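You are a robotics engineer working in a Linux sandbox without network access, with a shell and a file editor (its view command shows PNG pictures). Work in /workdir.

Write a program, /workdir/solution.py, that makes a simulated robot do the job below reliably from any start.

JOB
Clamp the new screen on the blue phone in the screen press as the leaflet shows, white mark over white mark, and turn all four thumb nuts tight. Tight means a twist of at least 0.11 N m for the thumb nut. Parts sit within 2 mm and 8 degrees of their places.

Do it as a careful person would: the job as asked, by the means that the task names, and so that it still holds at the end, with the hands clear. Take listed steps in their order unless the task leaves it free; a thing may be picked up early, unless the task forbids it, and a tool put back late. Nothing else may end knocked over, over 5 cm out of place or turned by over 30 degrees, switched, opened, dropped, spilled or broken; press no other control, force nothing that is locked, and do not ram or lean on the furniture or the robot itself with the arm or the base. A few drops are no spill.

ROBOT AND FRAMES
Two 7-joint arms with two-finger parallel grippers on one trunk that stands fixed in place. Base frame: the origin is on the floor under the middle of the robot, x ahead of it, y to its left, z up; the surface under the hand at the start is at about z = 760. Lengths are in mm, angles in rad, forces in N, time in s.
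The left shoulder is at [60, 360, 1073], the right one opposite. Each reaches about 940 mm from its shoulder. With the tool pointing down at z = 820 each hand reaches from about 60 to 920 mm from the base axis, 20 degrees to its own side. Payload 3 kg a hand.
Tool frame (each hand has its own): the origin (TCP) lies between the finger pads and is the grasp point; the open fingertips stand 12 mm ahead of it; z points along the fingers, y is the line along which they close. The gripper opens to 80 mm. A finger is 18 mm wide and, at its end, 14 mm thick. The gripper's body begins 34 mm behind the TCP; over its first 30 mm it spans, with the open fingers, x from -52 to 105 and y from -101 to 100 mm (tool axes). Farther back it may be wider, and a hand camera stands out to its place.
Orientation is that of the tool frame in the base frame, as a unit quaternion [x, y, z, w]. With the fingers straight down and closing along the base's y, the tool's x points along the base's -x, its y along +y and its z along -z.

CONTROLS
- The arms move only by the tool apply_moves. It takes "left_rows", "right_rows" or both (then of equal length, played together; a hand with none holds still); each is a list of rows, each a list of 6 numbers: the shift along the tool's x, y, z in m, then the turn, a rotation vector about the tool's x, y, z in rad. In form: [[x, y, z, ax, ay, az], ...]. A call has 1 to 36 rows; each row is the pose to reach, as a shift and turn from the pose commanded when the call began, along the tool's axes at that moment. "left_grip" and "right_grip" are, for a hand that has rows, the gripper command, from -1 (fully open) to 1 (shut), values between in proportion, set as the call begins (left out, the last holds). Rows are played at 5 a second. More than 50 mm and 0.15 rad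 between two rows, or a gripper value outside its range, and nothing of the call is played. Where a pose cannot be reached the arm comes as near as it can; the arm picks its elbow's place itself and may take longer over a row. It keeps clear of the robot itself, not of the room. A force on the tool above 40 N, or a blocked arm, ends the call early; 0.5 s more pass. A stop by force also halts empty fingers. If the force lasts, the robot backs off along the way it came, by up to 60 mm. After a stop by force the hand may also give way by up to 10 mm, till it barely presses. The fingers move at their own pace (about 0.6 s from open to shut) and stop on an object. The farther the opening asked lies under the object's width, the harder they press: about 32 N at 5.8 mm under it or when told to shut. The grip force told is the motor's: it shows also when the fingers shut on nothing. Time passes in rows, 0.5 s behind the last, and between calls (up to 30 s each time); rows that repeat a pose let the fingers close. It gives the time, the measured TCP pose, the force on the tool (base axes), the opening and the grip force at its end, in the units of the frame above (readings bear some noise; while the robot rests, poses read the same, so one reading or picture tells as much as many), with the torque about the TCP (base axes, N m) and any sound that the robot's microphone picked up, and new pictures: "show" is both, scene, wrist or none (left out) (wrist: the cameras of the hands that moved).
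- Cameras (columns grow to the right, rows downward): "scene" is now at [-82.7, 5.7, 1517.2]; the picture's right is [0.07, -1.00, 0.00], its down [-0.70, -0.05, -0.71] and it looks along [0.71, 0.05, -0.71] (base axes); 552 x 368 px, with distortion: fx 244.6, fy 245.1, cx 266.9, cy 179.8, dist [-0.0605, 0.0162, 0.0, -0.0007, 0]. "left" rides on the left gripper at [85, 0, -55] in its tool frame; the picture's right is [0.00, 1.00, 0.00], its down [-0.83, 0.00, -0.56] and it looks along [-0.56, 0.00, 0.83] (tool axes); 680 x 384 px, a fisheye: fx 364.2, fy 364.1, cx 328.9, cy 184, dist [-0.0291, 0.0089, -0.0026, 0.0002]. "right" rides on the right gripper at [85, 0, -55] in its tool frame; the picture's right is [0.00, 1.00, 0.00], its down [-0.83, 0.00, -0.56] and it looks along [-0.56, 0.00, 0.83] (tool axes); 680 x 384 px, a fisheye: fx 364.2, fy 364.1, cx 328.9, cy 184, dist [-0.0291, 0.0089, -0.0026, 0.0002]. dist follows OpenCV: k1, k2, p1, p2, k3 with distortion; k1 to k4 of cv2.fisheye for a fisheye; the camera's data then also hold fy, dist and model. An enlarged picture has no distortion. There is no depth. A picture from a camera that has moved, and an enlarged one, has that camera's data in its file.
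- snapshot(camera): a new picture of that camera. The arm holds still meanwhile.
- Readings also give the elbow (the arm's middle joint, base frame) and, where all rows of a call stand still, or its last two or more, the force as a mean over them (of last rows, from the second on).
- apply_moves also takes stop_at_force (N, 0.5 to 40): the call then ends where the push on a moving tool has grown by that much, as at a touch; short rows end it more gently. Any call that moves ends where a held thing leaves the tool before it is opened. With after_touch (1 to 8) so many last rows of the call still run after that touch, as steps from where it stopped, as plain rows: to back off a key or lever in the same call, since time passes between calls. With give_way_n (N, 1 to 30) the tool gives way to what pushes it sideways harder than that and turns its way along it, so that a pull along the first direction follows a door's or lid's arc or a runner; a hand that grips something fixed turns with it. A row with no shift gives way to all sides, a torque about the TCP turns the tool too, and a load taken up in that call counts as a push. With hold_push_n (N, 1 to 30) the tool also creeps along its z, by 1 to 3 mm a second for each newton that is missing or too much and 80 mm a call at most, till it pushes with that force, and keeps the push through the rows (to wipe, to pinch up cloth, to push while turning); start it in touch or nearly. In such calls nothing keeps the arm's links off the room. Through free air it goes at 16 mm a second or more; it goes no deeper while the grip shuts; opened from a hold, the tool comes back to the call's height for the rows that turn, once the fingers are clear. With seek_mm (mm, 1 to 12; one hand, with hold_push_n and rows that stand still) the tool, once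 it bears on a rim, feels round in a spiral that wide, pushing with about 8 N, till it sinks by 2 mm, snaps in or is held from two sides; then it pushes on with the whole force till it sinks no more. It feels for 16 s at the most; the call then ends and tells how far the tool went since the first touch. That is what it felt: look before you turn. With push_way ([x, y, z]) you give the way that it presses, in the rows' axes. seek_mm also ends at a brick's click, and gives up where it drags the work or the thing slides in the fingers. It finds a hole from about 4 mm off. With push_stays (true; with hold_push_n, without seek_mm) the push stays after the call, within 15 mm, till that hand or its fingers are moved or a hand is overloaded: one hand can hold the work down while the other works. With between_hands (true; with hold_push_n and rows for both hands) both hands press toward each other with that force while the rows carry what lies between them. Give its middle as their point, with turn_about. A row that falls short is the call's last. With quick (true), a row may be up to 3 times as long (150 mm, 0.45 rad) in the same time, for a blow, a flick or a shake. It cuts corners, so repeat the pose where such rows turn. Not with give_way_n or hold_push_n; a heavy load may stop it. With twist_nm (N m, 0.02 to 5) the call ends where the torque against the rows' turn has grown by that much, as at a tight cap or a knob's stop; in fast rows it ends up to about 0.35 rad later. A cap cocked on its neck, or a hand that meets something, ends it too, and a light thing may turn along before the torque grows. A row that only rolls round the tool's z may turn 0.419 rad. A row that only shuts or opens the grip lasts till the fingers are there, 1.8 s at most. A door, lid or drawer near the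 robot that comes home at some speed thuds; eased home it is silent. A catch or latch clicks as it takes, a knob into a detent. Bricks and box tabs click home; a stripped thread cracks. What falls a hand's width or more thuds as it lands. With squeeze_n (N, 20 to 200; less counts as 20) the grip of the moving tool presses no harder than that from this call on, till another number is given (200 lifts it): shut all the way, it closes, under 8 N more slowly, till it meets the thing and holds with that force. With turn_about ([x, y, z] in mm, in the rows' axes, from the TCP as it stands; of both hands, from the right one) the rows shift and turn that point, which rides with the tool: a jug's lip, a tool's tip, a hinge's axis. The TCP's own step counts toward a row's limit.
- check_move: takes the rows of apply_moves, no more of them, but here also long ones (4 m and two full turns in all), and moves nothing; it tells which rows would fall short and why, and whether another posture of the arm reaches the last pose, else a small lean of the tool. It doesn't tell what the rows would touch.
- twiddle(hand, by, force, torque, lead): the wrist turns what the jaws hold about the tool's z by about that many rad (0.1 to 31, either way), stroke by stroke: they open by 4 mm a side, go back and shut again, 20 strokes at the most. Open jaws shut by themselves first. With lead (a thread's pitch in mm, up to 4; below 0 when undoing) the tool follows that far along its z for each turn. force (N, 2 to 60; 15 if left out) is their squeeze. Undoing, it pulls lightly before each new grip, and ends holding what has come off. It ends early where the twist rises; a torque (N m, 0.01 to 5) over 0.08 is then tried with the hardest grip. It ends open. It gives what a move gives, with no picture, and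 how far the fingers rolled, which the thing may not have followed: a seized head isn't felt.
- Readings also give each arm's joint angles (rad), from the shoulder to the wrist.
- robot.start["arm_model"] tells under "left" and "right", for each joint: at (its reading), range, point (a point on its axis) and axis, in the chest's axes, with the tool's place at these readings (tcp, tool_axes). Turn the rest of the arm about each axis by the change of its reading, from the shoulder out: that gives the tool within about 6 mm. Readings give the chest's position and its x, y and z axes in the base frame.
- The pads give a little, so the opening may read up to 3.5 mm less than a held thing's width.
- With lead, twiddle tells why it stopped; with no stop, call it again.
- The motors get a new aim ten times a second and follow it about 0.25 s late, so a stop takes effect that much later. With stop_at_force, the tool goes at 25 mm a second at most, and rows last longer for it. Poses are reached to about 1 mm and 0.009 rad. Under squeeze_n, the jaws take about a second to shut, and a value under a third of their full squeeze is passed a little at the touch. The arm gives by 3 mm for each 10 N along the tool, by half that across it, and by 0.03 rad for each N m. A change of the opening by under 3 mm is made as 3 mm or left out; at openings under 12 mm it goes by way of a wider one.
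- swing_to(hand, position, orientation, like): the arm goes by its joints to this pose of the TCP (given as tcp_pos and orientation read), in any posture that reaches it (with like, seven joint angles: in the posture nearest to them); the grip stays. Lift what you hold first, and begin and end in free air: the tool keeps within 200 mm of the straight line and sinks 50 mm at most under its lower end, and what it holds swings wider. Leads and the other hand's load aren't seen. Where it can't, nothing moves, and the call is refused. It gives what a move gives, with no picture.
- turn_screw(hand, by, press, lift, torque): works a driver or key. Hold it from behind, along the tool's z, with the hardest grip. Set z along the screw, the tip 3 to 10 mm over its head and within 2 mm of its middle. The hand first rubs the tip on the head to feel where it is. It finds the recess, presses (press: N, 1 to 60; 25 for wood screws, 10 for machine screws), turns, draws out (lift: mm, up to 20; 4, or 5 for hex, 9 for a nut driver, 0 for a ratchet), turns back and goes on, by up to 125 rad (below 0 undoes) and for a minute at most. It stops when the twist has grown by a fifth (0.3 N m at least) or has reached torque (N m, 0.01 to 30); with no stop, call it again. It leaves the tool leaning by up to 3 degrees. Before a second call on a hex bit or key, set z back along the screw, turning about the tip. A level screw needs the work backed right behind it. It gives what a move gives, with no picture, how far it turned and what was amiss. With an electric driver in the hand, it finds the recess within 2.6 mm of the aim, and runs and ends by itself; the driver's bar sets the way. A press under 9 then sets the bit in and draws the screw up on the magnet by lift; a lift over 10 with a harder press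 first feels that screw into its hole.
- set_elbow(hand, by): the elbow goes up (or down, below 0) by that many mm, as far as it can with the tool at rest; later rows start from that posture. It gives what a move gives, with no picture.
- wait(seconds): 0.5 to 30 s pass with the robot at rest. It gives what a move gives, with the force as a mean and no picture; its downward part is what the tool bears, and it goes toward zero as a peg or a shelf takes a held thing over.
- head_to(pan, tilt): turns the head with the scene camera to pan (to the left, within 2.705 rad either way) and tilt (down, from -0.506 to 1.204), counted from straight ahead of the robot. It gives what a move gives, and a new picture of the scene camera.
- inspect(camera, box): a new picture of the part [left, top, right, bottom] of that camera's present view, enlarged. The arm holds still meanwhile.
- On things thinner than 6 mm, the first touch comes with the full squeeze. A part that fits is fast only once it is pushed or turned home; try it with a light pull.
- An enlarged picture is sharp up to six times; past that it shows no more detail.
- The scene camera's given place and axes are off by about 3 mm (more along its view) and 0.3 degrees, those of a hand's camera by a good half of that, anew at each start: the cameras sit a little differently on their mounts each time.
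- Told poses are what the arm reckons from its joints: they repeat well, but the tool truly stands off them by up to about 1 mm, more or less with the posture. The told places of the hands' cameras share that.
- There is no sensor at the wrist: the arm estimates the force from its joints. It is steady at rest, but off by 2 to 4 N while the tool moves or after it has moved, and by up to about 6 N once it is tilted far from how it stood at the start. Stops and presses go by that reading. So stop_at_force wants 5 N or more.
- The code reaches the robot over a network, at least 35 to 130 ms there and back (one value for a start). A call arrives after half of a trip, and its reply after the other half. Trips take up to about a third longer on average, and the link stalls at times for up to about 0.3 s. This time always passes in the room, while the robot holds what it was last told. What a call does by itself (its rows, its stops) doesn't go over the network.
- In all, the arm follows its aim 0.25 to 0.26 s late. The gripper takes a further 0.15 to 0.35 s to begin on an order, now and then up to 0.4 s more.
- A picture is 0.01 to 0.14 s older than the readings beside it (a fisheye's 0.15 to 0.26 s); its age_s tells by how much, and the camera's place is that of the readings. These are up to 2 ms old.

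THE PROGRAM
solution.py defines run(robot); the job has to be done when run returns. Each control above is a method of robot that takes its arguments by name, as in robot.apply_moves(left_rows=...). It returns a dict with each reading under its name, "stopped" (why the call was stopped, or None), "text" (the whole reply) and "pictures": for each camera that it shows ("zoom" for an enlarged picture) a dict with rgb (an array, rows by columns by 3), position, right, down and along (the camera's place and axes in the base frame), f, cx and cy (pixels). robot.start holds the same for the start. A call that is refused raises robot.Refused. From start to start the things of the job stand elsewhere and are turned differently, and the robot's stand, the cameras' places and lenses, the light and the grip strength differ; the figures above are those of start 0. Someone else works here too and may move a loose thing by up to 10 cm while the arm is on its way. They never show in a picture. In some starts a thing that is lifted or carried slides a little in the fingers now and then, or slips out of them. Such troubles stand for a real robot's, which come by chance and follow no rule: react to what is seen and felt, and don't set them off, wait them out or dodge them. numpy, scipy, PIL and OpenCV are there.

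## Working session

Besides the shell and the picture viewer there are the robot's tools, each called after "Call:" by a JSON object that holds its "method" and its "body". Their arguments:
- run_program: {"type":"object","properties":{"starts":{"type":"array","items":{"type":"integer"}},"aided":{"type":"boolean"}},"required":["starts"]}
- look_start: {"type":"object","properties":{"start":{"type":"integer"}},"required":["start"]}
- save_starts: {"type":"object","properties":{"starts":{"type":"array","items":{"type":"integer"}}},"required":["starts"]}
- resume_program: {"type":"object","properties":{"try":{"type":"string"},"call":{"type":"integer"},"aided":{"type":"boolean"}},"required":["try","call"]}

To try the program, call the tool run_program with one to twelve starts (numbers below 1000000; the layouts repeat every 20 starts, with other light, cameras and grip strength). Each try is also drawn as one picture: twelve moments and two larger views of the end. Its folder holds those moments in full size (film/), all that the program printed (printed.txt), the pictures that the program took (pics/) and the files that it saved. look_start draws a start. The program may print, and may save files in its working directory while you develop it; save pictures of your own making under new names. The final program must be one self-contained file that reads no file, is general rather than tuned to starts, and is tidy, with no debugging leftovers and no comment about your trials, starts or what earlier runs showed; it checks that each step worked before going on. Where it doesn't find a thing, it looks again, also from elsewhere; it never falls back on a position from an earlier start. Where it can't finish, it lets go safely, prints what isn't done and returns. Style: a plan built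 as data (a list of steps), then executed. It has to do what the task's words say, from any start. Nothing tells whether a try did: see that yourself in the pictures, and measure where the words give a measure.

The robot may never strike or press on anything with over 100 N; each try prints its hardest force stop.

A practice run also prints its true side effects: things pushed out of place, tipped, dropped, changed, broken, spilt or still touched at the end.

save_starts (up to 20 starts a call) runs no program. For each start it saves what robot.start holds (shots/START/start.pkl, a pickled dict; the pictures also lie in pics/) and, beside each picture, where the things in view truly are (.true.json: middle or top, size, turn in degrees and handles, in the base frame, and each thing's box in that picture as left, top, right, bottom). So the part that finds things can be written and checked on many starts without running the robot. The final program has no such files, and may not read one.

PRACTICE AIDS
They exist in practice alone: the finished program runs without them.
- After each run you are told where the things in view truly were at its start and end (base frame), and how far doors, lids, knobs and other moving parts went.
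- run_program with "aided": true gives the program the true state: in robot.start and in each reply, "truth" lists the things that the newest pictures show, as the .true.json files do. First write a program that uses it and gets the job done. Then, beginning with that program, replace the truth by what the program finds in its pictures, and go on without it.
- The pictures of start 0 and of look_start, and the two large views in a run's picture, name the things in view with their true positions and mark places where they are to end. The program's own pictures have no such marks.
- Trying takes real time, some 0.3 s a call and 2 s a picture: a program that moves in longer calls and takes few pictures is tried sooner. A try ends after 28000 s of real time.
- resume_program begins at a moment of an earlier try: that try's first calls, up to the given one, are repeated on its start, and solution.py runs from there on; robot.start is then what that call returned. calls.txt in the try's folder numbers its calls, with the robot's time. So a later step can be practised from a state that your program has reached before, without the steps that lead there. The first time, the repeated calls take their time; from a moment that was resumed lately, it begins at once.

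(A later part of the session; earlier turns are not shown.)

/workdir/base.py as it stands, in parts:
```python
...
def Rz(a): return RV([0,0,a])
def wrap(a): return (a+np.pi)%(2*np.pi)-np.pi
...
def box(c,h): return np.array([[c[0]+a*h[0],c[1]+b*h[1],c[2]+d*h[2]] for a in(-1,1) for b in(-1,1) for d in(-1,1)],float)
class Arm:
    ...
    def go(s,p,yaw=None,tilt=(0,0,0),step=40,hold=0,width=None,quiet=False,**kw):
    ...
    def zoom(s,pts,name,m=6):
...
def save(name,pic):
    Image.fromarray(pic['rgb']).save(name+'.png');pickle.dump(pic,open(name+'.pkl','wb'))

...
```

```bash
cd /workdir; cut -c1-250 runs/010_start2/printed.txt
```

```text
roll 0.2 2 [524.1 -49.5 844.8] -0.198 w 25.5 F [1.2 0.7 1.9] M [0.0, 0.16, 0.22] 232.4 2.2 
roll 0.2 2 [524.1 -49.4 844.8] -0.399 w 25.5 F [ 1.7  2.4 -1.4] M [0.22, 0.24, 0.24] 233.4 1.9 
roll 0.2 2 [524.2 -49.4 844.7] -0.603 w 25.5 F [ 0.5  3.1 -2.1] M [-0.05, 0.01, 0.14] 234.5 2.0 
roll 0.2 2 [524.2 -49.3 844.7] -0.804 w 25.5 F [1.  4.3 1. ] M [-0.01, 0.11, 0.12] 235.6 2.4 
right grip 34 -> 33.6 0.0 [524.3 -50.4 844.8] F [ 0.3 -0.4 -2.2]  
right grip 0 -> 25.5 18.9 [524.2 -50.6 845.5] F [-0.6 -0.5  1.1]  
roll 0.1 1 [524.1 -50.6 845.5] 1.506 w 25.5 F [-0.3  0.6 -0.9] M [0.02, 0.07, 0.07] 244.6 2.3 
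roll 3.0 15 [524.1 -48.8 845.1] -1.504 w 25.5 F [ 1.3  6.9 -0.4] M [-0.08, 0.04, 0.04] 248.2 8.0 
right grip 34 -> 34.4 0.1 [524.1 -48.8 845.1] F [-1.2  1.9 -0.3]  
right grip 0 -> 25.5 18.3 [523.8 -52.2 844.7] F [0.  0.6 1.9]  
roll 0.1 1 [523.6 -52.2 844.6] 1.506 w 25.5 F [-0.5 -1.1  0. ] M [0.11, 0.0, 0.06] 258.7 1.8 
roll 3.0 15 [521.9 -48.6 844.5] -0.601 w 25.5 F [-0.6  1.4  0.2] M [0.06, -0.14, 0.14] 262.8 8.8 stopped in row 11 (right hand): the torque grew by the amount asked; the commanded pose is now the measured one
[('thumb nut', [524.0, -50.0, 838.0], 9.0, 0, [831.0, 845.0]), ('thumb nut', [462.0, -41.0, 773.0], 113.0, 0, [766.0, 780.0]), ('thumb nut', [378.0, -173.0, 773.0], 147.0, 0, [766.0, 780.0]), ('thumb nut', [500.0, -305.0, 773.0], 2.0, 0, [766.0, 780.
roll 0.15 2 [522.1 -48.4 844.4] -0.756 w 25.5 F [ 0.4 -0.1 -2.3] M [0.21, 0.02, -0.03] 264.1 2.3 
roll 0.15 2 [522.4 -48.2 844.4] -0.904 w 25.5 F [ 0.8  2.3 -1.1] M [0.08, 0.04, 0.12] 265.2 2.0 
roll 0.15 2 [522.8 -47.7 844.2] -1.052 w 25.5 F [ 4.1  3.9 -1.3] M [0.01, 0.07, -0.12] 266.2 2.0 
roll 0.15 2 [523.1 -47.5 844.2] -1.204 w 25.5 F [ 3.9  2.9 -0.6] M [0.14, -0.02, 0.03] 267.2 2.2 
roll 0.15 2 [523.4 -47.5 844.2] -1.353 w 25.5 F [3.9 3.3 0.1] M [0.22, -0.08, 0.0] 268.2 2.0 
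roll 0.15 2 [523.8 -47.5 844.1] -1.501 w 25.5 F [5.2 5.1 0.7] M [-0.1, 0.12, 0.18] 269.3 2.3 
roll 0.15 2 [524.1 -47.7 844.2] -1.649 w 25.5 F [ 6.1  3.  -0.1] M [0.05, -0.07, 0.09] 270.3 2.2 
roll 0.15 2 [524.4 -47.9 844.3] -1.799 w 25.5 F [ 5.6  2.4 -1.2] M [0.1, 0.17, 0.03] 271.3 2.3 
roll 0.15 2 [524.6 -48.  844.5] -1.951 w 25.5 F [ 7.4  4.  -1.2] M [-0.01, 0.0, 0.12] 272.5 2.3 
roll 0.15 2 [523.6 -49.3 844.7] -2.104 w 24.9 F [ 3.  -1.   0.4] M [0.06, 0.03, 0.07] 273.5 2.4 
roll 0.15 2 [522.1 -51.2 844.5] -2.259 w 23.8 F [ 0.3 -7.1  0.4] M [0.23, 0.08, 0.0] 275.1 3.5 
roll 0.15 2 [521.4 -50.7 844.4] -2.28 w 23.8 F [-3.4 -5.9  0.8] M [0.12, 0.1, -0.01] 276.0 2.3 right hand out of reach, approached as far as the arm can: row 1 (row 1: joint 7 at its end (1 is at the shoulder); short by 0.0 mm and 0.052 rad)
[('thumb nut', [523.0, -50.0, 837.0], -108.0, 0, [830.0, 844.0]), ('thumb nut', [462.0, -41.0, 773.0], 113.0, 0, [766.0, 780.0]), ('thumb nut', [378.0, -173.0, 773.0], 147.0, 0, [766.0, 780.0]), ('thumb nut', [500.0, -305.0, 773.0], 2.0, 0, [766.0, 7
```

```bash
cd /workdir; cat base.py > solution.py; cat >> solution.py <<'E'
import time
def sproject(p,X):
    d=np.asarray(X,float)-p['position'];c=np.stack([d@p['right'],d@p['down'],d@p['along']],-1)
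    x=c[...,0]/c[...,2];y=c[...,1]/c[...,2];k=p['dist'];r2=x*x+y*y;s=1+r2*(k[0]+r2*k[1])
    return np.stack([p['f']*x*s+p['cx'],p['fy']*y*s+p['cy']],-1)
def run(robot):
    t0=time.time()
    L=Arm(robot,'left');Rr=Arm(robot,'right')
    T=robot.start['truth'];ph=[t for t in T if 'phone' in t['name']][0]['centre']
    B=np.array([ph[0],ph[1]-195,0.]);P=B+[62,0,0]
    def sz(name,c,h):
        q=sproject(robot.start['pictures']['scene'],box(c,h));lo=np.maximum(q.min(0),0);hi=np.minimum(q.max(0),[552,368])
        o=robot.inspect(camera='scene',box=[int(lo[0]),int(lo[1]),int(hi[0]),int(hi[1])]);p=o['pictures']['zoom'];p['truth']=o['truth'];save(name,p)
    sz('s_all',(600,40,770),(250,380,0))
    sz('s_l',B+[0,220,770],(200,230,0));sz('s_r',B+[0,-220,770],(200,230,0))
    for A in (L,Rr):
        A.go(B+[-70,220*A.sg,1010],0,(0,0.3,0),hold=1)
    for A in (L,Rr):
        o=A.zoom(box(B+[0,210*A.sg,770],(200,250,0)),'w_'+A.side)
        save('n_'+A.side,robot.snapshot(camera=A.side)['pictures'][A.side])
    print('T',time.time()-t0,A.o['clock'])
    for A in (L,Rr):
        for k,yaw in enumerate((0,-1.57*A.sg,-3.0*A.sg)):
            d=Rz(yaw)@[-12,0,0]
            A.go(P+d+[0,0,905],yaw,hold=1,width=0);A.zoom(box(P+[0,0,800],(56,88,18)),f'c_{A.side}{k}',0)
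        A.go(P+[0,0,803],-1.57*A.sg,hold=1)
        A.go(P+[0,0,788],step=2,stop_at_force=5)
        A.go(A.cp+[0,0,-1.0],hold=2)
        A.go(A.cp+[0,0,-1.0],hold=2)
        A.go(P+[0,0,900],width=80)
        A.go(B+[-100,330*A.sg,950],0)
    print('T',time.time()-t0,A.o['clock'])
    for i,t in enumerate(T):
        n=t['name'].split()[-1]
        if n not in('nut','washer','bar','pad','phone','screen','plate'): continue
        c=np.array(t['centre'],float);A=L if c[1]>B[1] else Rr
        if n in('nut','washer'):
            if t['tilt']<3 and i%2: continue
            views=[(0,10,850),(-1.57*A.sg,10,850)] if t['tilt']>3 else [(0,10,850)];h=(22,22,8)
        else:
            y=np.radians(t['yaw'])+(np.pi/2 if n=='bar' else 0);mid=np.arctan2(c[1]-360*A.sg,c[0]-60)-0.785*A.sg
            y=mid+wrap(2*(y-mid))/2;views=[(y,5,875)];h=None
        for j,(y,off,z) in enumerate(views):
            if n in('nut','washer') and abs(c[1]-P[1])<200 and c[0]>P[0]-170: z=870
            d=Rz(y)@[-off,0,0]
            if A.p[2]<870: A.go(A.p+[0,0,875-A.p[2]],quiet=True)
            A.go([c[0]+d[0],c[1]+d[1],max(z,875)],y,quiet=True,hold=int(z>=875))
            if z<875: A.go([c[0]+d[0],c[1]+d[1],z],y,quiet=True,hold=1)
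            pts=box(c,h) if h else box((0,0,0),(76,38,5))@Rz(y).T+c
            A.zoom(pts,f'o_{n}{i}_{j}')
        if abs(c[1]-B[1])<150: A.go(B+[-100,330*A.sg,950],0,quiet=True)
    print('T',time.time()-t0,A.o['clock'])
    pickle.dump(T,open('truth.pk','wb'))
E
```

```text
(no output)
```

Call:
{"method": "run_program", "body": {"starts": [0,5,6,7], "aided": true}}

```text
start 0: the program ran to its end; ended at 100 s after 74 calls; force stops 0; side effects: none; picture: runs/011_start0/film.png
truly, at the start (base frame, mm): bed pad middle [741.0, 235.0, 775.0], turned -90.0 degrees; screenless phone middle [655.0, 235.0, 771.0], turned -90.0 degrees; new screen middle [569.0, 235.0, 775.0], turned -90.0 degrees; cushion pad middle [741.0, -155.0, 775.0], turned -90.0 degrees; press plate middle [655.0, -155.0, 770.0], turned -90.0 degrees; clamp bar middle [687.0, 375.0, 770.0], turned -84.0 degrees; clamp bar middle [714.0, -294.0, 771.0], turned -39.0 degrees; thick washer middle [529.0, -115.0, 769.0], turned -17.0 degrees; thick washer middle [606.0, -9.0, 769.0], turned 14.0 degrees; thick washer middle [581.0, -103.0, 769.0], turned 162.0 degrees; thick washer middle [524.0, 123.0, 769.0], turned -81.0 degrees; thumb nut middle [510.0, 232.0, 768.0], turned 8.0 degrees; thumb nut middle [510.0, 306.0, 768.0], turned -180.0 degrees; thumb nut middle [589.0, -165.0, 773.0], turned 59.0 degrees; thumb nut middle [533.0, -62.0, 773.0], turned 36.0 degrees; job board middle [655.0, 40.0, 766.0], turned -90.0 degrees
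truly, at the end (base frame, mm): bed pad middle [741.0, 235.0, 775.0], turned -90.0 degrees; screenless phone middle [655.0, 235.0, 771.0], turned -90.0 degrees; new screen middle [569.0, 235.0, 775.0], turned -90.0 degrees; cushion pad middle [741.0, -155.0, 775.0], turned -90.0 degrees; press plate middle [655.0, -155.0, 770.0], turned -90.0 degrees; clamp bar middle [687.0, 375.0, 769.0], turned -84.0 degrees; clamp bar middle [714.0, -295.0, 770.0], turned -39.0 degrees; thick washer middle [529.0, -115.0, 769.0], turned -17.0 degrees; thick washer middle [606.0, -9.0, 769.0], turned 14.0 degrees; thick washer middle [581.0, -103.0, 769.0], turned 162.0 degrees; thick washer middle [524.0, 123.0, 769.0], turned -81.0 degrees; thumb nut middle [511.0, 232.0, 768.0], turned 8.0 degrees; thumb nut middle [511.0, 306.0, 768.0], turned -180.0 degrees; thumb nut middle [589.0, -165.0, 773.0], turned 59.0 degrees; thumb nut middle [533.0, -62.0, 773.0], turned 36.0 degrees; job board middle [655.0, 40.0, 766.0], turned -90.0 degrees
left go [ 585.  260. 1010.] err [-0.6  0.4 -0.1] ang 2.0 [-2.31  1.04] F [-3.7 -0.6 -0.7] w 80.0 0.1 
right go [ 585. -180. 1010.] err [-0.6  0.4 -0.1] ang -1.0 [ 2.01 -0.93] F [-0.9  0.  -1.6] w 80.0 0.1 
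T 10.714929342269897 3.2
left go [705.  40. 905.] err [-0.3 -0.8 -0.2] ang 1.0 [-4.01  6.  ] F [-2.7 -0.9  0.4] w 0.0 24.5 
left go [716.99  52.   905.  ] err [-0.29  0.3   0.1 ] ang 2.0 [ 4.25 -4.24] F [-1.9 -1.6  0.6] w 0.0 24.7 
left go [728.88  41.69 905.  ] err [ 0.42  0.21 -0.2 ] ang -4.0 [ 2.13 -1.86] F [-3.6  0.4 -0.1] w 0.0 24.8 
left go [717.  40. 803.] err [-0.3 -0.5  0. ] ang -3.0 [-1.41 -1.41] F [-3.4  0.1  1.5] w 0.0 24.6 
left go [717.  40. 788.] err [0.2 0.  6.1] ang -4.0 [-1.42 -1.41] F [-5.9 -0.6  2.3] w 0.0 25.1 stopped in row 8 (left hand): the force on the tool changed by as much as was asked; the commanded pose now lies on the row's line, as far along as the tool got
left go [717.2  40.  793.1] err [0.  0.  0.8] ang 0.0 [-1.42 -1.41] F [-5.6 -0.7  3.9] w 0.0 25.2 
left go [717.2   40.   792.22] err [-0.1   0.    1.58] ang -1.0 [-1.42 -1.41] F [-6.6 -0.2  6.1] w 0.0 24.6 
left go [717.  40. 900.] err [ 0.  -0.4 -0.7] ang -1.0 [-1.41  4.25] F [-3.9  1.7 -0.4] w 79.8 0.0 
left go [555. 370. 950.] err [-1.2 -1.   0.2] ang 5.0 [-1.99 -2.01] F [-3.1  1.1  1. ] w 79.8 0.1 
right go [705.  40. 905.] err [-0.2 -0.2  0.7] ang -2.0 [ 4. -4.] F [-1.8 -0.6 -1.9] w 0.0 22.5 
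right go [716.99  28.   905.  ] err [0.71 0.1  1.  ] ang 3.0 [ 1.42 -4.24] F [ 0.5 -1.8  0.1] w 0.0 22.3 
right go [728.88  38.31 905.  ] err [ 0.42 -0.01  0.7 ] ang -3.0 [ 3.7  -4.28] F [-0.7 -1.3 -0.8] w 0.0 23.3 
right go [717.  40. 803.] err [0.5 0.2 0.8] ang -1.0 [ 4.24 -1.42] F [-1.2 -0.7 -1.2] w 0.0 22.7 
right go [717.  40. 788.] err [0.4 0.3 6.1] ang 0.0 [2.83 0.  ] F [-1.6 -0.4  0.3] w 0.0 23.2 stopped in row 8 (right hand): the force on the tool changed by as much as was asked; the commanded pose now lies on the row's line, as far along as the tool got
right go [717.4  40.3 793.1] err [0.  0.1 0.9] ang -1.0 [ 1.41 -1.41] F [-1.7 -0.4  1.7] w 0.0 23.0 
right go [717.4   40.31 792.24] err [0.   0.09 1.66] ang -1.0 [ 1.41 -1.41] F [-2.4 -1.   3.7] w 0.0 23.8 
right go [717.  40. 900.] err [ 0.  -0.2 -1.5] ang -1.0 [ 2.83 -2.83] F [-1.7 -0.6 -3. ] w 79.8 0.0 
right go [ 555. -290.  950.] err [-1.   0.3  0.6] ang 0.0 [ 2. -4.] F [ 0.2 -1.6 -0.4] w 79.8 0.1 
T 63.86325764656067 45.9
T 120.94214129447937 99.9

start 5: the program ran to its end; ended at 113 s after 81 calls; force stops 0; side effects: none; picture: runs/011_start5/film.png
truly, at the start (base frame, mm): bed pad middle [641.0, 285.0, 775.0], turned -90.0 degrees; screenless phone middle [555.0, 285.0, 771.0], turned -90.0 degrees; new screen middle [469.0, 285.0, 775.0], turned -90.0 degrees; cushion pad middle [641.0, -105.0, 775.0], turned -90.0 degrees; press plate middle [555.0, -105.0, 770.0], turned -90.0 degrees; clamp bar middle [527.0, 413.0, 771.0], turned -45.0 degrees; clamp bar middle [560.0, -232.0, 771.0], turned 51.0 degrees; thick washer middle [417.0, 373.0, 767.0], turned 22.0 degrees; thick washer middle [428.0, 81.0, 769.0], turned 149.0 degrees; thick washer middle [407.0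, 176.0, 763.0], turned -162.0 degrees; thick washer middle [481.0, -76.0, 769.0], turned -28.0 degrees; thumb nut middle [666.0, 417.0, 773.0], turned -156.0 degrees; thumb nut middle [412.0, -111.0, 769.0], turned 93.0 degrees; thumb nut middle [412.0, 263.0, 768.0], turned 154.0 degrees; thumb nut middle [452.0, -188.0, 773.0], turned -69.0 degrees; screen press middle [617.0, 90.0, 801.0], turned -90.0 degrees
truly, at the end (base frame, mm): bed pad middle [641.0, 285.0, 775.0], turned -90.0 degrees; screenless phone middle [555.0, 285.0, 771.0], turned -90.0 degrees; new screen middle [469.0, 285.0, 775.0], turned -90.0 degrees; cushion pad middle [641.0, -105.0, 775.0], turned -90.0 degrees; press plate middle [555.0, -105.0, 770.0], turned -90.0 degrees; clamp bar middle [527.0, 413.0, 771.0], turned -45.0 degrees; clamp bar middle [560.0, -232.0, 771.0], turned 51.0 degrees; thick washer middle [417.0, 374.0, 767.0], turned 27.0 degrees; thick washer middle [428.0, 81.0, 769.0], turned 149.0 degrees; thick washer middle [407.0, 176.0, 763.0], turned -162.0 degrees; thick washer middle [481.0, -76.0, 769.0], turned -28.0 degrees; thumb nut middle [666.0, 417.0, 773.0], turned -156.0 degrees; thumb nut middle [412.0, -111.0, 769.0], turned 93.0 degrees; thumb nut middle [412.0, 263.0, 768.0], turned 155.0 degrees; thumb nut middle [452.0, -188.0, 773.0], turned -69.0 degrees; job board middle [555.0, 90.0, 766.0], turned -90.0 degrees
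left go [ 485.  310. 1010.] err [-0.8 -0.4  0. ] ang -5.0 [-1.41 -2.91] F [ 1.2 -0.6  0.9] w 80.0 0.0 
right go [ 485. -130. 1010.] err [-0.3  0.2  0.1] ang -3.0 [ 2.31 -2.91] F [1.4 0.  0. ] w 80.0 0.1 
T 11.345658302307129 3.5
left go [605.  90. 905.] err [-0.6  0.1 -0.2] ang 3.0 [1.99 4.  ] F [-0.7  0.6 -0.3] w 0.0 27.9 
left go [616.99 102.   905.  ] err [-0.09 -0.3  -0.2 ] ang 2.0 [ 1.42 -1.41] F [-0.9  1.   0.1] w 0.0 27.9 
left go [628.88  91.69 905.  ] err [0.42 0.31 0.  ] ang -2.0 [ 2.27 -3.85] F [-1.   0.6 -0.3] w 0.0 27.7 
left go [617.  90. 803.] err [ 0.5 -0.3 -0.4] ang 2.0 [-2.83  2.82] F [0.  1.6 0.3] w 0.0 28.1 
left go [617.  90. 788.] err [ 0.1 -0.1  6.2] ang 1.0 [-2.83  2.82] F [0.  0.5 2.2] w 0.0 28.4 stopped in row 8 (left hand): the force on the tool changed by as much as was asked; the commanded pose now lies on the row's line, as far along as the tool got
left go [617.1  89.9 793.2] err [-0.1 -0.2  0.9] ang -2.0 [ 1.41 -1.41] F [-0.6  1.5  3.7] w 0.0 28.0 
left go [617.09  89.87 792.34] err [-0.09 -0.17  1.66] ang -2.0 [ 1.41 -1.41] F [-1.4  1.8  5.5] w 0.0 28.4 
left go [617.  90. 900.] err [-0.3  0.1 -0.8] ang 0.0 [ 0.01 -5.66] F [-0.4  1.  -0.1] w 79.9 0.1 
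left go [455. 420. 950.] err [-0.6  0.2 -0.2] ang 3.0 [ 0.01 -4.  ] F [ 0.2  0.6 -0.4] w 79.9 0.1 
right go [605.  90. 905.] err [0.1 0.6 0.8] ang 0.0 [4. 0.] F [ 0.4 -1.1  0.8] w 0.0 25.7 
right go [616.99  78.   905.  ] err [0.11 0.1  0.8 ] ang 0.0 [-1.41 -4.24] F [2.4 0.9 1.8] w 0.0 25.2 
right go [628.88  88.31 905.  ] err [0.12 0.39 1.2 ] ang -1.0 [-2.    0.14] F [1.2 0.2 1.6] w 0.0 24.6 
right go [617.  90. 803.] err [0.3 0.4 0.1] ang -5.0 [-0.01 -2.83] F [2.  0.3 2. ] w 0.0 25.5 
right go [617.  90. 788.] err [0.9 0.1 6.1] ang -5.0 [-0.01 -2.83] F [ 2.5 -1.3  2.3] w 0.0 25.8 stopped in row 8 (right hand): the force on the tool changed by as much as was asked; the commanded pose now lies on the row's line, as far along as the tool got
right go [617.9  90.1 793.1] err [0.  0.  0.9] ang 0.0 [-0.01 -2.83] F [ 2.7 -1.2  4.2] w 0.0 25.4 
right go [617.9   90.1  792.24] err [0.   0.   1.66] ang 0.0 [-0.01 -2.83] F [ 1.9 -2.   6. ] w 0.0 25.3 
right go [617.  90. 900.] err [-0.3 -0.3 -1.5] ang -1.0 [1.43 7.07] F [ 2.4 -0.1  0.8] w 79.7 0.1 
right go [ 455. -240.  950.] err [ 1.1 -0.4 -0.9] ang -1.0 [2. 0.] F [ 2.1 -0.7  1. ] w 79.7 0.1 
T 65.49019718170166 48.8
T 134.80563378334045 113.1

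start 6: the program ran to its end; ended at 100 s after 74 calls; force stops 0; side effects: none; picture: runs/011_start6/film.png
truly, at the start (base frame, mm): bed pad middle [641.0, 185.0, 775.0], turned -90.0 degrees; screenless phone middle [555.0, 185.0, 771.0], turned -90.0 degrees; new screen middle [469.0, 185.0, 775.0], turned -90.0 degrees; cushion pad middle [641.0, -205.0, 775.0], turned -90.0 degrees; press plate middle [555.0, -205.0, 770.0], turned -90.0 degrees; clamp bar middle [616.0, 317.0, 771.0], turned 100.0 degrees; clamp bar middle [458.0, -263.0, 771.0], turned -91.0 degrees; thick washer middle [538.0, -32.0, 769.0], turned 6.0 degrees; thick washer middle [426.0, -185.0, 769.0], turned -169.0 degrees; thick washer middle [406.0, 64.0, 763.0], turned 52.0 degrees; thick washer middle [567.0, -320.0, 769.0], turned 163.0 degrees; thumb nut middle [409.0, 149.0, 768.0], turned 6.0 degrees; thumb nut middle [414.0, -141.0, 770.0], turned 94.0 degrees; thumb nut middle [430.0, -223.0, 773.0], turned 172.0 degrees; thumb nut middle [478.0, -44.0, 773.0], turned 87.0 degrees; screen press middle [617.0, -10.0, 801.0], turned -90.0 degrees
truly, at the end (base frame, mm): bed pad middle [641.0, 185.0, 775.0], turned -90.0 degrees; screenless phone middle [555.0, 185.0, 771.0], turned -90.0 degrees; new screen middle [469.0, 185.0, 775.0], turned -90.0 degrees; cushion pad middle [641.0, -205.0, 775.0], turned -90.0 degrees; press plate middle [555.0, -205.0, 770.0], turned -90.0 degrees; clamp bar middle [616.0, 317.0, 771.0], turned 100.0 degrees; clamp bar middle [458.0, -263.0, 771.0], turned -91.0 degrees; thick washer middle [538.0, -32.0, 769.0], turned 6.0 degrees; thick washer middle [426.0, -185.0, 769.0], turned -169.0 degrees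; thick washer middle [406.0, 64.0, 763.0], turned 52.0 degrees; thick washer middle [567.0, -320.0, 769.0], turned 163.0 degrees; thumb nut middle [410.0, 149.0, 768.0], turned 6.0 degrees; thumb nut middle [413.0, -141.0, 770.0], turned 95.0 degrees; thumb nut middle [430.0, -223.0, 773.0], turned 172.0 degrees; thumb nut middle [478.0, -44.0, 773.0], turned 87.0 degrees; job board middle [555.0, -10.0, 766.0], turned -90.0 degrees
left go [ 485.  210. 1010.] err [-0.1  0.   0.7] ang 0.0 [-4.01 -0.94] F [ 0.8 -0.1  2.4] w 80.0 0.1 
right go [ 485. -230. 1010.] err [ 0.  -0.3 -0.2] ang 0.0 [-4.02 -4.89] F [-0.8  0.7  0.8] w 80.0 0.0 
T 10.358746767044067 3.4
left go [605. -10. 905.] err [ 0.  -0.1 -0.3] ang -2.0 [ 2. -2.] F [-0.2 -0.1  0.2] w 0.0 17.2 
left go [616.99   2.   905.  ] err [-0.39  0.5   0.3 ] ang 0.0 [ 1.41 -1.41] F [-0.4 -1.3 -0.6] w 0.0 17.8 
left go [628.88  -8.31 905.  ] err [ 0.32  0.61 -0.2 ] ang -2.0 [-1.99 -0.14] F [ 0.1 -0.2 -0.2] w 0.0 17.4 
left go [617. -10. 803.] err [-0.3  0.   0.2] ang 4.0 [-1.43  4.24] F [-0.8  0.   0.1] w 0.0 17.2 
left go [617. -10. 788.] err [-0.2 -0.2  6. ] ang 1.0 [-0.    2.83] F [ 0.  -1.   1.4] w 0.0 17.7 stopped in row 7 (left hand): the force on the tool changed by as much as was asked; the commanded pose now lies on the row's line, as far along as the tool got
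left go [616.8 -10.2 793. ] err [0.1 0.1 0.9] ang 0.0 [ 0.   -2.83] F [ 0.2 -0.6  3.2] w 0.0 17.4 
left go [616.81 -10.18 792.13] err [-0.01  0.08  1.66] ang 0.0 [ 0.   -2.83] F [-0.7 -0.1  5.5] w 0.0 17.8 
left go [617. -10. 900.] err [-0.3  0.  -0.3] ang -2.0 [-1.41 -4.24] F [0.7 2.  0.1] w 79.7 0.0 
left go [455. 320. 950.] err [-0.2  0.1 -0.1] ang 0.0 [0. 0.] F [ 0.3  0.5 -0.1] w 79.7 0.2 
right go [605. -10. 905.] err [ 0.5  0.1 -0.2] ang -4.0 [-2.  0.] F [-1.   0.2 -0.2] w 0.0 17.2 
right go [616.99 -22.   905.  ] err [ 0.31 -0.4   0.6 ] ang 0.0 [-1.41 -9.9 ] F [ 0.8  1.5 -0.9] w 0.0 17.2 
right go [628.88 -11.69 905.  ] err [-0.08  0.39  0.5 ] ang 1.0 [-2.41 -5.84] F [ 0.2 -0.4 -0.4] w 0.0 17.0 
right go [617. -10. 803.] err [1.2 0.1 0. ] ang -3.0 [-1.42 -1.41] F [-0.6 -0.2  1.6] w 0.0 16.7 
right go [617. -10. 788.] err [0.6 0.  6.2] ang 1.0 [-1.41 -1.41] F [-0.2  1.   1.4] w 0.0 16.9 stopped in row 8 (right hand): the force on the tool changed by as much as was asked; the commanded pose now lies on the row's line, as far along as the tool got
right go [617.6 -10.  793.2] err [0.  0.  0.9] ang 0.0 [ 0.   -2.83] F [0.1 1.  3.1] w 0.0 17.0 
right go [617.6  -10.   792.34] err [-0.1   0.    1.66] ang 0.0 [ 0.   -2.83] F [-0.9  0.3  5.1] w 0.0 17.4 
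right go [617. -10. 900.] err [-0.8 -0.6 -1.3] ang 0.0 [ 2.83 -5.66] F [-0.4 -0.2 -1. ] w 80.0 0.0 
right go [ 455. -340.  950.] err [-0.9 -0.1 -0.2] ang -2.0 [0. 0.] F [ 0.3  1.1 -0.1] w 80.0 0.0 
T 62.91042613983154 47.3
T 121.93352890014648 100.0

start 7: the program ran to its end; ended at 111 s after 79 calls; force stops 0; side effects: none; picture: runs/011_start7/film.png
truly, at the start (base frame, mm): bed pad middle [591.0, 335.0, 775.0], turned -90.0 degrees; screenless phone middle [505.0, 335.0, 771.0], turned -90.0 degrees; new screen middle [419.0, 335.0, 775.0], turned -90.0 degrees; cushion pad middle [591.0, -55.0, 775.0], turned -90.0 degrees; press plate middle [405.0, 75.0, 770.0], turned 132.0 degrees; clamp bar middle [525.0, 442.0, 771.0], turned -90.0 degrees; clamp bar middle [604.0, -186.0, 771.0], turned 63.0 degrees; thick washer middle [446.0, -31.0, 769.0], turned -26.0 degrees; thick washer middle [413.0, 213.0, 769.0], turned -96.0 degrees; thick washer middle [396.0, -52.0, 769.0], turned 61.0 degrees; thick washer middle [359.0, 263.0, 763.0], turned 120.0 degrees; thumb nut middle [509.0, 482.0, 768.0], turned -107.0 degrees; thumb nut middle [432.0, 450.0, 773.0], turned 68.0 degrees; thumb nut middle [364.0, 215.0, 770.0], turned 131.0 degrees; thumb nut middle [416.0, -129.0, 773.0], turned -72.0 degrees; leaflet middle [745.0, 180.0, 893.0], turned -90.0 degrees
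truly, at the end (base frame, mm): bed pad middle [591.0, 335.0, 775.0], turned -90.0 degrees; screenless phone middle [505.0, 335.0, 771.0], turned -90.0 degrees; new screen middle [419.0, 335.0, 775.0], turned -90.0 degrees; cushion pad middle [591.0, -55.0, 775.0], turned -90.0 degrees; press plate middle [405.0, 75.0, 770.0], turned 132.0 degrees; clamp bar middle [525.0, 442.0, 771.0], turned -90.0 degrees; clamp bar middle [604.0, -186.0, 771.0], turned 63.0 degrees; thick washer middle [446.0, -31.0, 769.0], turned -26.0 degrees; thick washer middle [413.0, 213.0, 769.0], turned -96.0 degrees; thick washer middle [396.0, -52.0, 769.0], turned 61.0 degrees; thick washer middle [359.0, 263.0, 763.0], turned 120.0 degrees; thumb nut middle [509.0, 481.0, 768.0], turned -108.0 degrees; thumb nut middle [432.0, 450.0, 773.0], turned 68.0 degrees; thumb nut middle [364.0, 215.0, 770.0], turned 133.0 degrees; thumb nut middle [416.0, -129.0, 773.0], turned -72.0 degrees; job board middle [505.0, 140.0, 766.0], turned -90.0 degrees
left go [ 435.  360. 1010.] err [-0.7  0.3  0.3] ang -3.0 [2.31 1.04] F [ 0.2 -4.1  0.1] w 79.9 0.0 
right go [ 435.  -80. 1010.] err [ 0.  -0.1  0.2] ang -3.0 [ 4.32 -2.92] F [ 0.9  0.6 -0.1] w 79.9 0.1 
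T 10.493468999862671 3.6
left go [555. 140. 905.] err [-0.1  0.2  0. ] ang 1.0 [2. 4.] F [-1.6 -1.4  0.6] w 0.0 19.3 
left go [566.99 152.   905.  ] err [ 0.51 -0.1  -0.1 ] ang -4.0 [ 2.83 -0.  ] F [-1.4 -2.   1.3] w 0.0 19.0 
left go [578.88 141.69 905.  ] err [-0.28  0.31  0.3 ] ang -4.0 [-1.72 -4.13] F [-2.4  0.6  1.2] w 0.0 19.5 
left go [567. 140. 803.] err [ 0.2 -0.3 -0.4] ang -1.0 [-2.83  0.  ] F [-2.2 -2.1  4.3] w 0.0 19.6 
left go [567. 140. 788.] err [ 0.3 -0.3  6. ] ang -4.0 [-2.83  0.  ] F [-2.6 -2.8  2.4] w 0.0 19.4 stopped in row 8 (left hand): the force on the tool changed by as much as was asked; the commanded pose now lies on the row's line, as far along as the tool got
left go [567.3 139.7 793. ] err [-0.1  0.1  0.9] ang 1.0 [2.83 2.82] F [-3.6 -2.5  4. ] w 0.0 19.8 
left go [567.28 139.72 792.13] err [-0.18  0.09  1.66] ang 1.0 [2.83 2.82] F [-4.1 -2.6  6.5] w 0.0 19.5 
left go [567. 140. 900.] err [-0.1  0.  -0.1] ang 2.0 [0.   2.83] F [-0.7 -0.7  0.6] w 79.9 0.0 
left go [405. 470. 950.] err [-1.5 -1.  -0.3] ang 5.0 [0. 0.] F [ 0.4 -1.9  1. ] w 79.9 0.1 
right go [555. 140. 905.] err [ 0.7 -0.4  0.8] ang -8.0 [ 1.98 -6.01] F [ 1.1  0.3 -0.4] w 0.0 16.7 
right go [566.99 128.   905.  ] err [ 1.31 -0.    1.1 ] ang -3.0 [ 5.65 -5.67] F [ 0.   0.7 -0.6] w 0.0 16.9 
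right go [578.88 138.31 905.  ] err [ 0.82 -0.51  0.7 ] ang -3.0 [ 5.99 -0.43] F [-0.4  0.4 -1.2] w 0.0 16.7 
right go [567. 140. 803.] err [0.9 0.  1. ] ang -3.0 [-0.   -2.83] F [0.  0.2 0.2] w 0.0 16.5 
right go [567. 140. 788.] err [1.3 0.2 6.4] ang -2.0 [-0.   -2.83] F [ 0.4  0.5 -0.3] w 0.0 16.8 stopped in row 8 (right hand): the force on the tool changed by as much as was asked; the commanded pose now lies on the row's line, as far along as the tool got
right go [568.3 140.2 793.4] err [0.  0.  0.9] ang 0.0 [-0.   -2.83] F [0.7 0.6 1.2] w 0.0 16.4 
right go [568.3  140.2  792.53] err [0.   0.   1.67] ang 0.0 [-0.   -2.83] F [0.  0.1 3.5] w 0.0 16.8 
right go [567. 140. 900.] err [-0.6 -0.7 -1.3] ang 0.0 [0.01 5.66] F [-0.5  0.3 -1.8] w 79.4 0.0 
right go [ 405. -190.  950.] err [-0.2 -0.5 -1. ] ang -4.0 [ 6.   -2.01] F [0.9 0.6 0.1] w 79.4 0.1 
T 64.09495663642883 48.1
T 131.9534227848053 110.6
```

```bash
cd /workdir; ls runs; grep -h '^T' runs/01[1-4]*/printed.txt; grep -A2 stopped runs/01[1-4]*/printed.txt | cut -c1-170
```

```text
002_start1
003_start2
004_start2
005_start2
006_start2
007_start2
008_start2
009_start2
010_start2
011_start0
011_start5
011_start6
011_start7
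T 10.714929342269897 3.2
T 63.86325764656067 45.9
T 120.94214129447937 99.9
T 11.345658302307129 3.5
T 65.49019718170166 48.8
T 134.80563378334045 113.1
T 10.358746767044067 3.4
T 62.91042613983154 47.3
T 121.93352890014648 100.0
T 10.493468999862671 3.6
T 64.09495663642883 48.1
T 131.9534227848053 110.6
runs/011_start0/printed.txt:left go [717.  40. 788.] err [0.2 0.  6.1] ang -4.0 [-1.42 -1.41] F [-5.9 -0.6  2.3] w 0.0 25.1 stopped in row 8 (left hand): the force on the
runs/011_start0/printed.txt-left go [717.2  40.  793.1] err [0.  0.  0.8] ang 0.0 [-1.42 -1.41] F [-5.6 -0.7  3.9] w 0.0 25.2 
runs/011_start0/printed.txt-left go [717.2   40.   792.22] err [-0.1   0.    1.58] ang -1.0 [-1.42 -1.41] F [-6.6 -0.2  6.1] w 0.0 24.6 
--
runs/011_start0/printed.txt:right go [717.  40. 788.] err [0.4 0.3 6.1] ang 0.0 [2.83 0.  ] F [-1.6 -0.4  0.3] w 0.0 23.2 stopped in row 8 (right hand): the force on the 
runs/011_start0/printed.txt-right go [717.4  40.3 793.1] err [0.  0.1 0.9] ang -1.0 [ 1.41 -1.41] F [-1.7 -0.4  1.7] w 0.0 23.0 
runs/011_start0/printed.txt-right go [717.4   40.31 792.24] err [0.   0.09 1.66] ang -1.0 [ 1.41 -1.41] F [-2.4 -1.   3.7] w 0.0 23.8 
--
runs/011_start5/printed.txt:left go [617.  90. 788.] err [ 0.1 -0.1  6.2] ang 1.0 [-2.83  2.82] F [0.  0.5 2.2] w 0.0 28.4 stopped in row 8 (left hand): the force on the 
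runs/011_start5/printed.txt-left go [617.1  89.9 793.2] err [-0.1 -0.2  0.9] ang -2.0 [ 1.41 -1.41] F [-0.6  1.5  3.7] w 0.0 28.0 
runs/011_start5/printed.txt-left go [617.09  89.87 792.34] err [-0.09 -0.17  1.66] ang -2.0 [ 1.41 -1.41] F [-1.4  1.8  5.5] w 0.0 28.4 
--
runs/011_start5/printed.txt:right go [617.  90. 788.] err [0.9 0.1 6.1] ang -5.0 [-0.01 -2.83] F [ 2.5 -1.3  2.3] w 0.0 25.8 stopped in row 8 (right hand): the force on t
runs/011_start5/printed.txt-right go [617.9  90.1 793.1] err [0.  0.  0.9] ang 0.0 [-0.01 -2.83] F [ 2.7 -1.2  4.2] w 0.0 25.4 
runs/011_start5/printed.txt-right go [617.9   90.1  792.24] err [0.   0.   1.66] ang 0.0 [-0.01 -2.83] F [ 1.9 -2.   6. ] w 0.0 25.3 
--
runs/011_start6/printed.txt:left go [617. -10. 788.] err [-0.2 -0.2  6. ] ang 1.0 [-0.    2.83] F [ 0.  -1.   1.4] w 0.0 17.7 stopped in row 7 (left hand): the force on t
runs/011_start6/printed.txt-left go [616.8 -10.2 793. ] err [0.1 0.1 0.9] ang 0.0 [ 0.   -2.83] F [ 0.2 -0.6  3.2] w 0.0 17.4 
runs/011_start6/printed.txt-left go [616.81 -10.18 792.13] err [-0.01  0.08  1.66] ang 0.0 [ 0.   -2.83] F [-0.7 -0.1  5.5] w 0.0 17.8 
--
runs/011_start6/printed.txt:right go [617. -10. 788.] err [0.6 0.  6.2] ang 1.0 [-1.41 -1.41] F [-0.2  1.   1.4] w 0.0 16.9 stopped in row 8 (right hand): the force on th
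runs/011_start6/printed.txt-right go [617.6 -10.  793.2] err [0.  0.  0.9] ang 0.0 [ 0.   -2.83] F [0.1 1.  3.1] w 0.0 17.0 
runs/011_start6/printed.txt-right go [617.6  -10.   792.34] err [-0.1   0.    1.66] ang 0.0 [ 0.   -2.83] F [-0.9  0.3  5.1] w 0.0 17.4 
--
runs/011_start7/printed.txt:left go [567. 140. 788.] err [ 0.3 -0.3  6. ] ang -4.0 [-2.83  0.  ] F [-2.6 -2.8  2.4] w 0.0 19.4 stopped in row 8 (left hand): the force on 
runs/011_start7/printed.txt-left go [567.3 139.7 793. ] err [-0.1  0.1  0.9] ang 1.0 [2.83 2.82] F [-3.6 -2.5  4. ] w 0.0 19.8 
runs/011_start7/printed.txt-left go [567.28 139.72 792.13] err [-0.18  0.09  1.66] ang 1.0 [2.83 2.82] F [-4.1 -2.6  6.5] w 0.0 19.5 
--
runs/011_start7/printed.txt:right go [567. 140. 788.] err [1.3 0.2 6.4] ang -2.0 [-0.   -2.83] F [ 0.4  0.5 -0.3] w 0.0 16.8 stopped in row 8 (right hand): the force on t
runs/011_start7/printed.txt-right go [568.3 140.2 793.4] err [0.  0.  0.9] ang 0.0 [-0.   -2.83] F [0.7 0.6 1.2] w 0.0 16.4 
runs/011_start7/printed.txt-right go [568.3  140.2  792.53] err [0.   0.   1.67] ang 0.0 [-0.   -2.83] F [0.  0.1 3.5] w 0.0 16.8 
```

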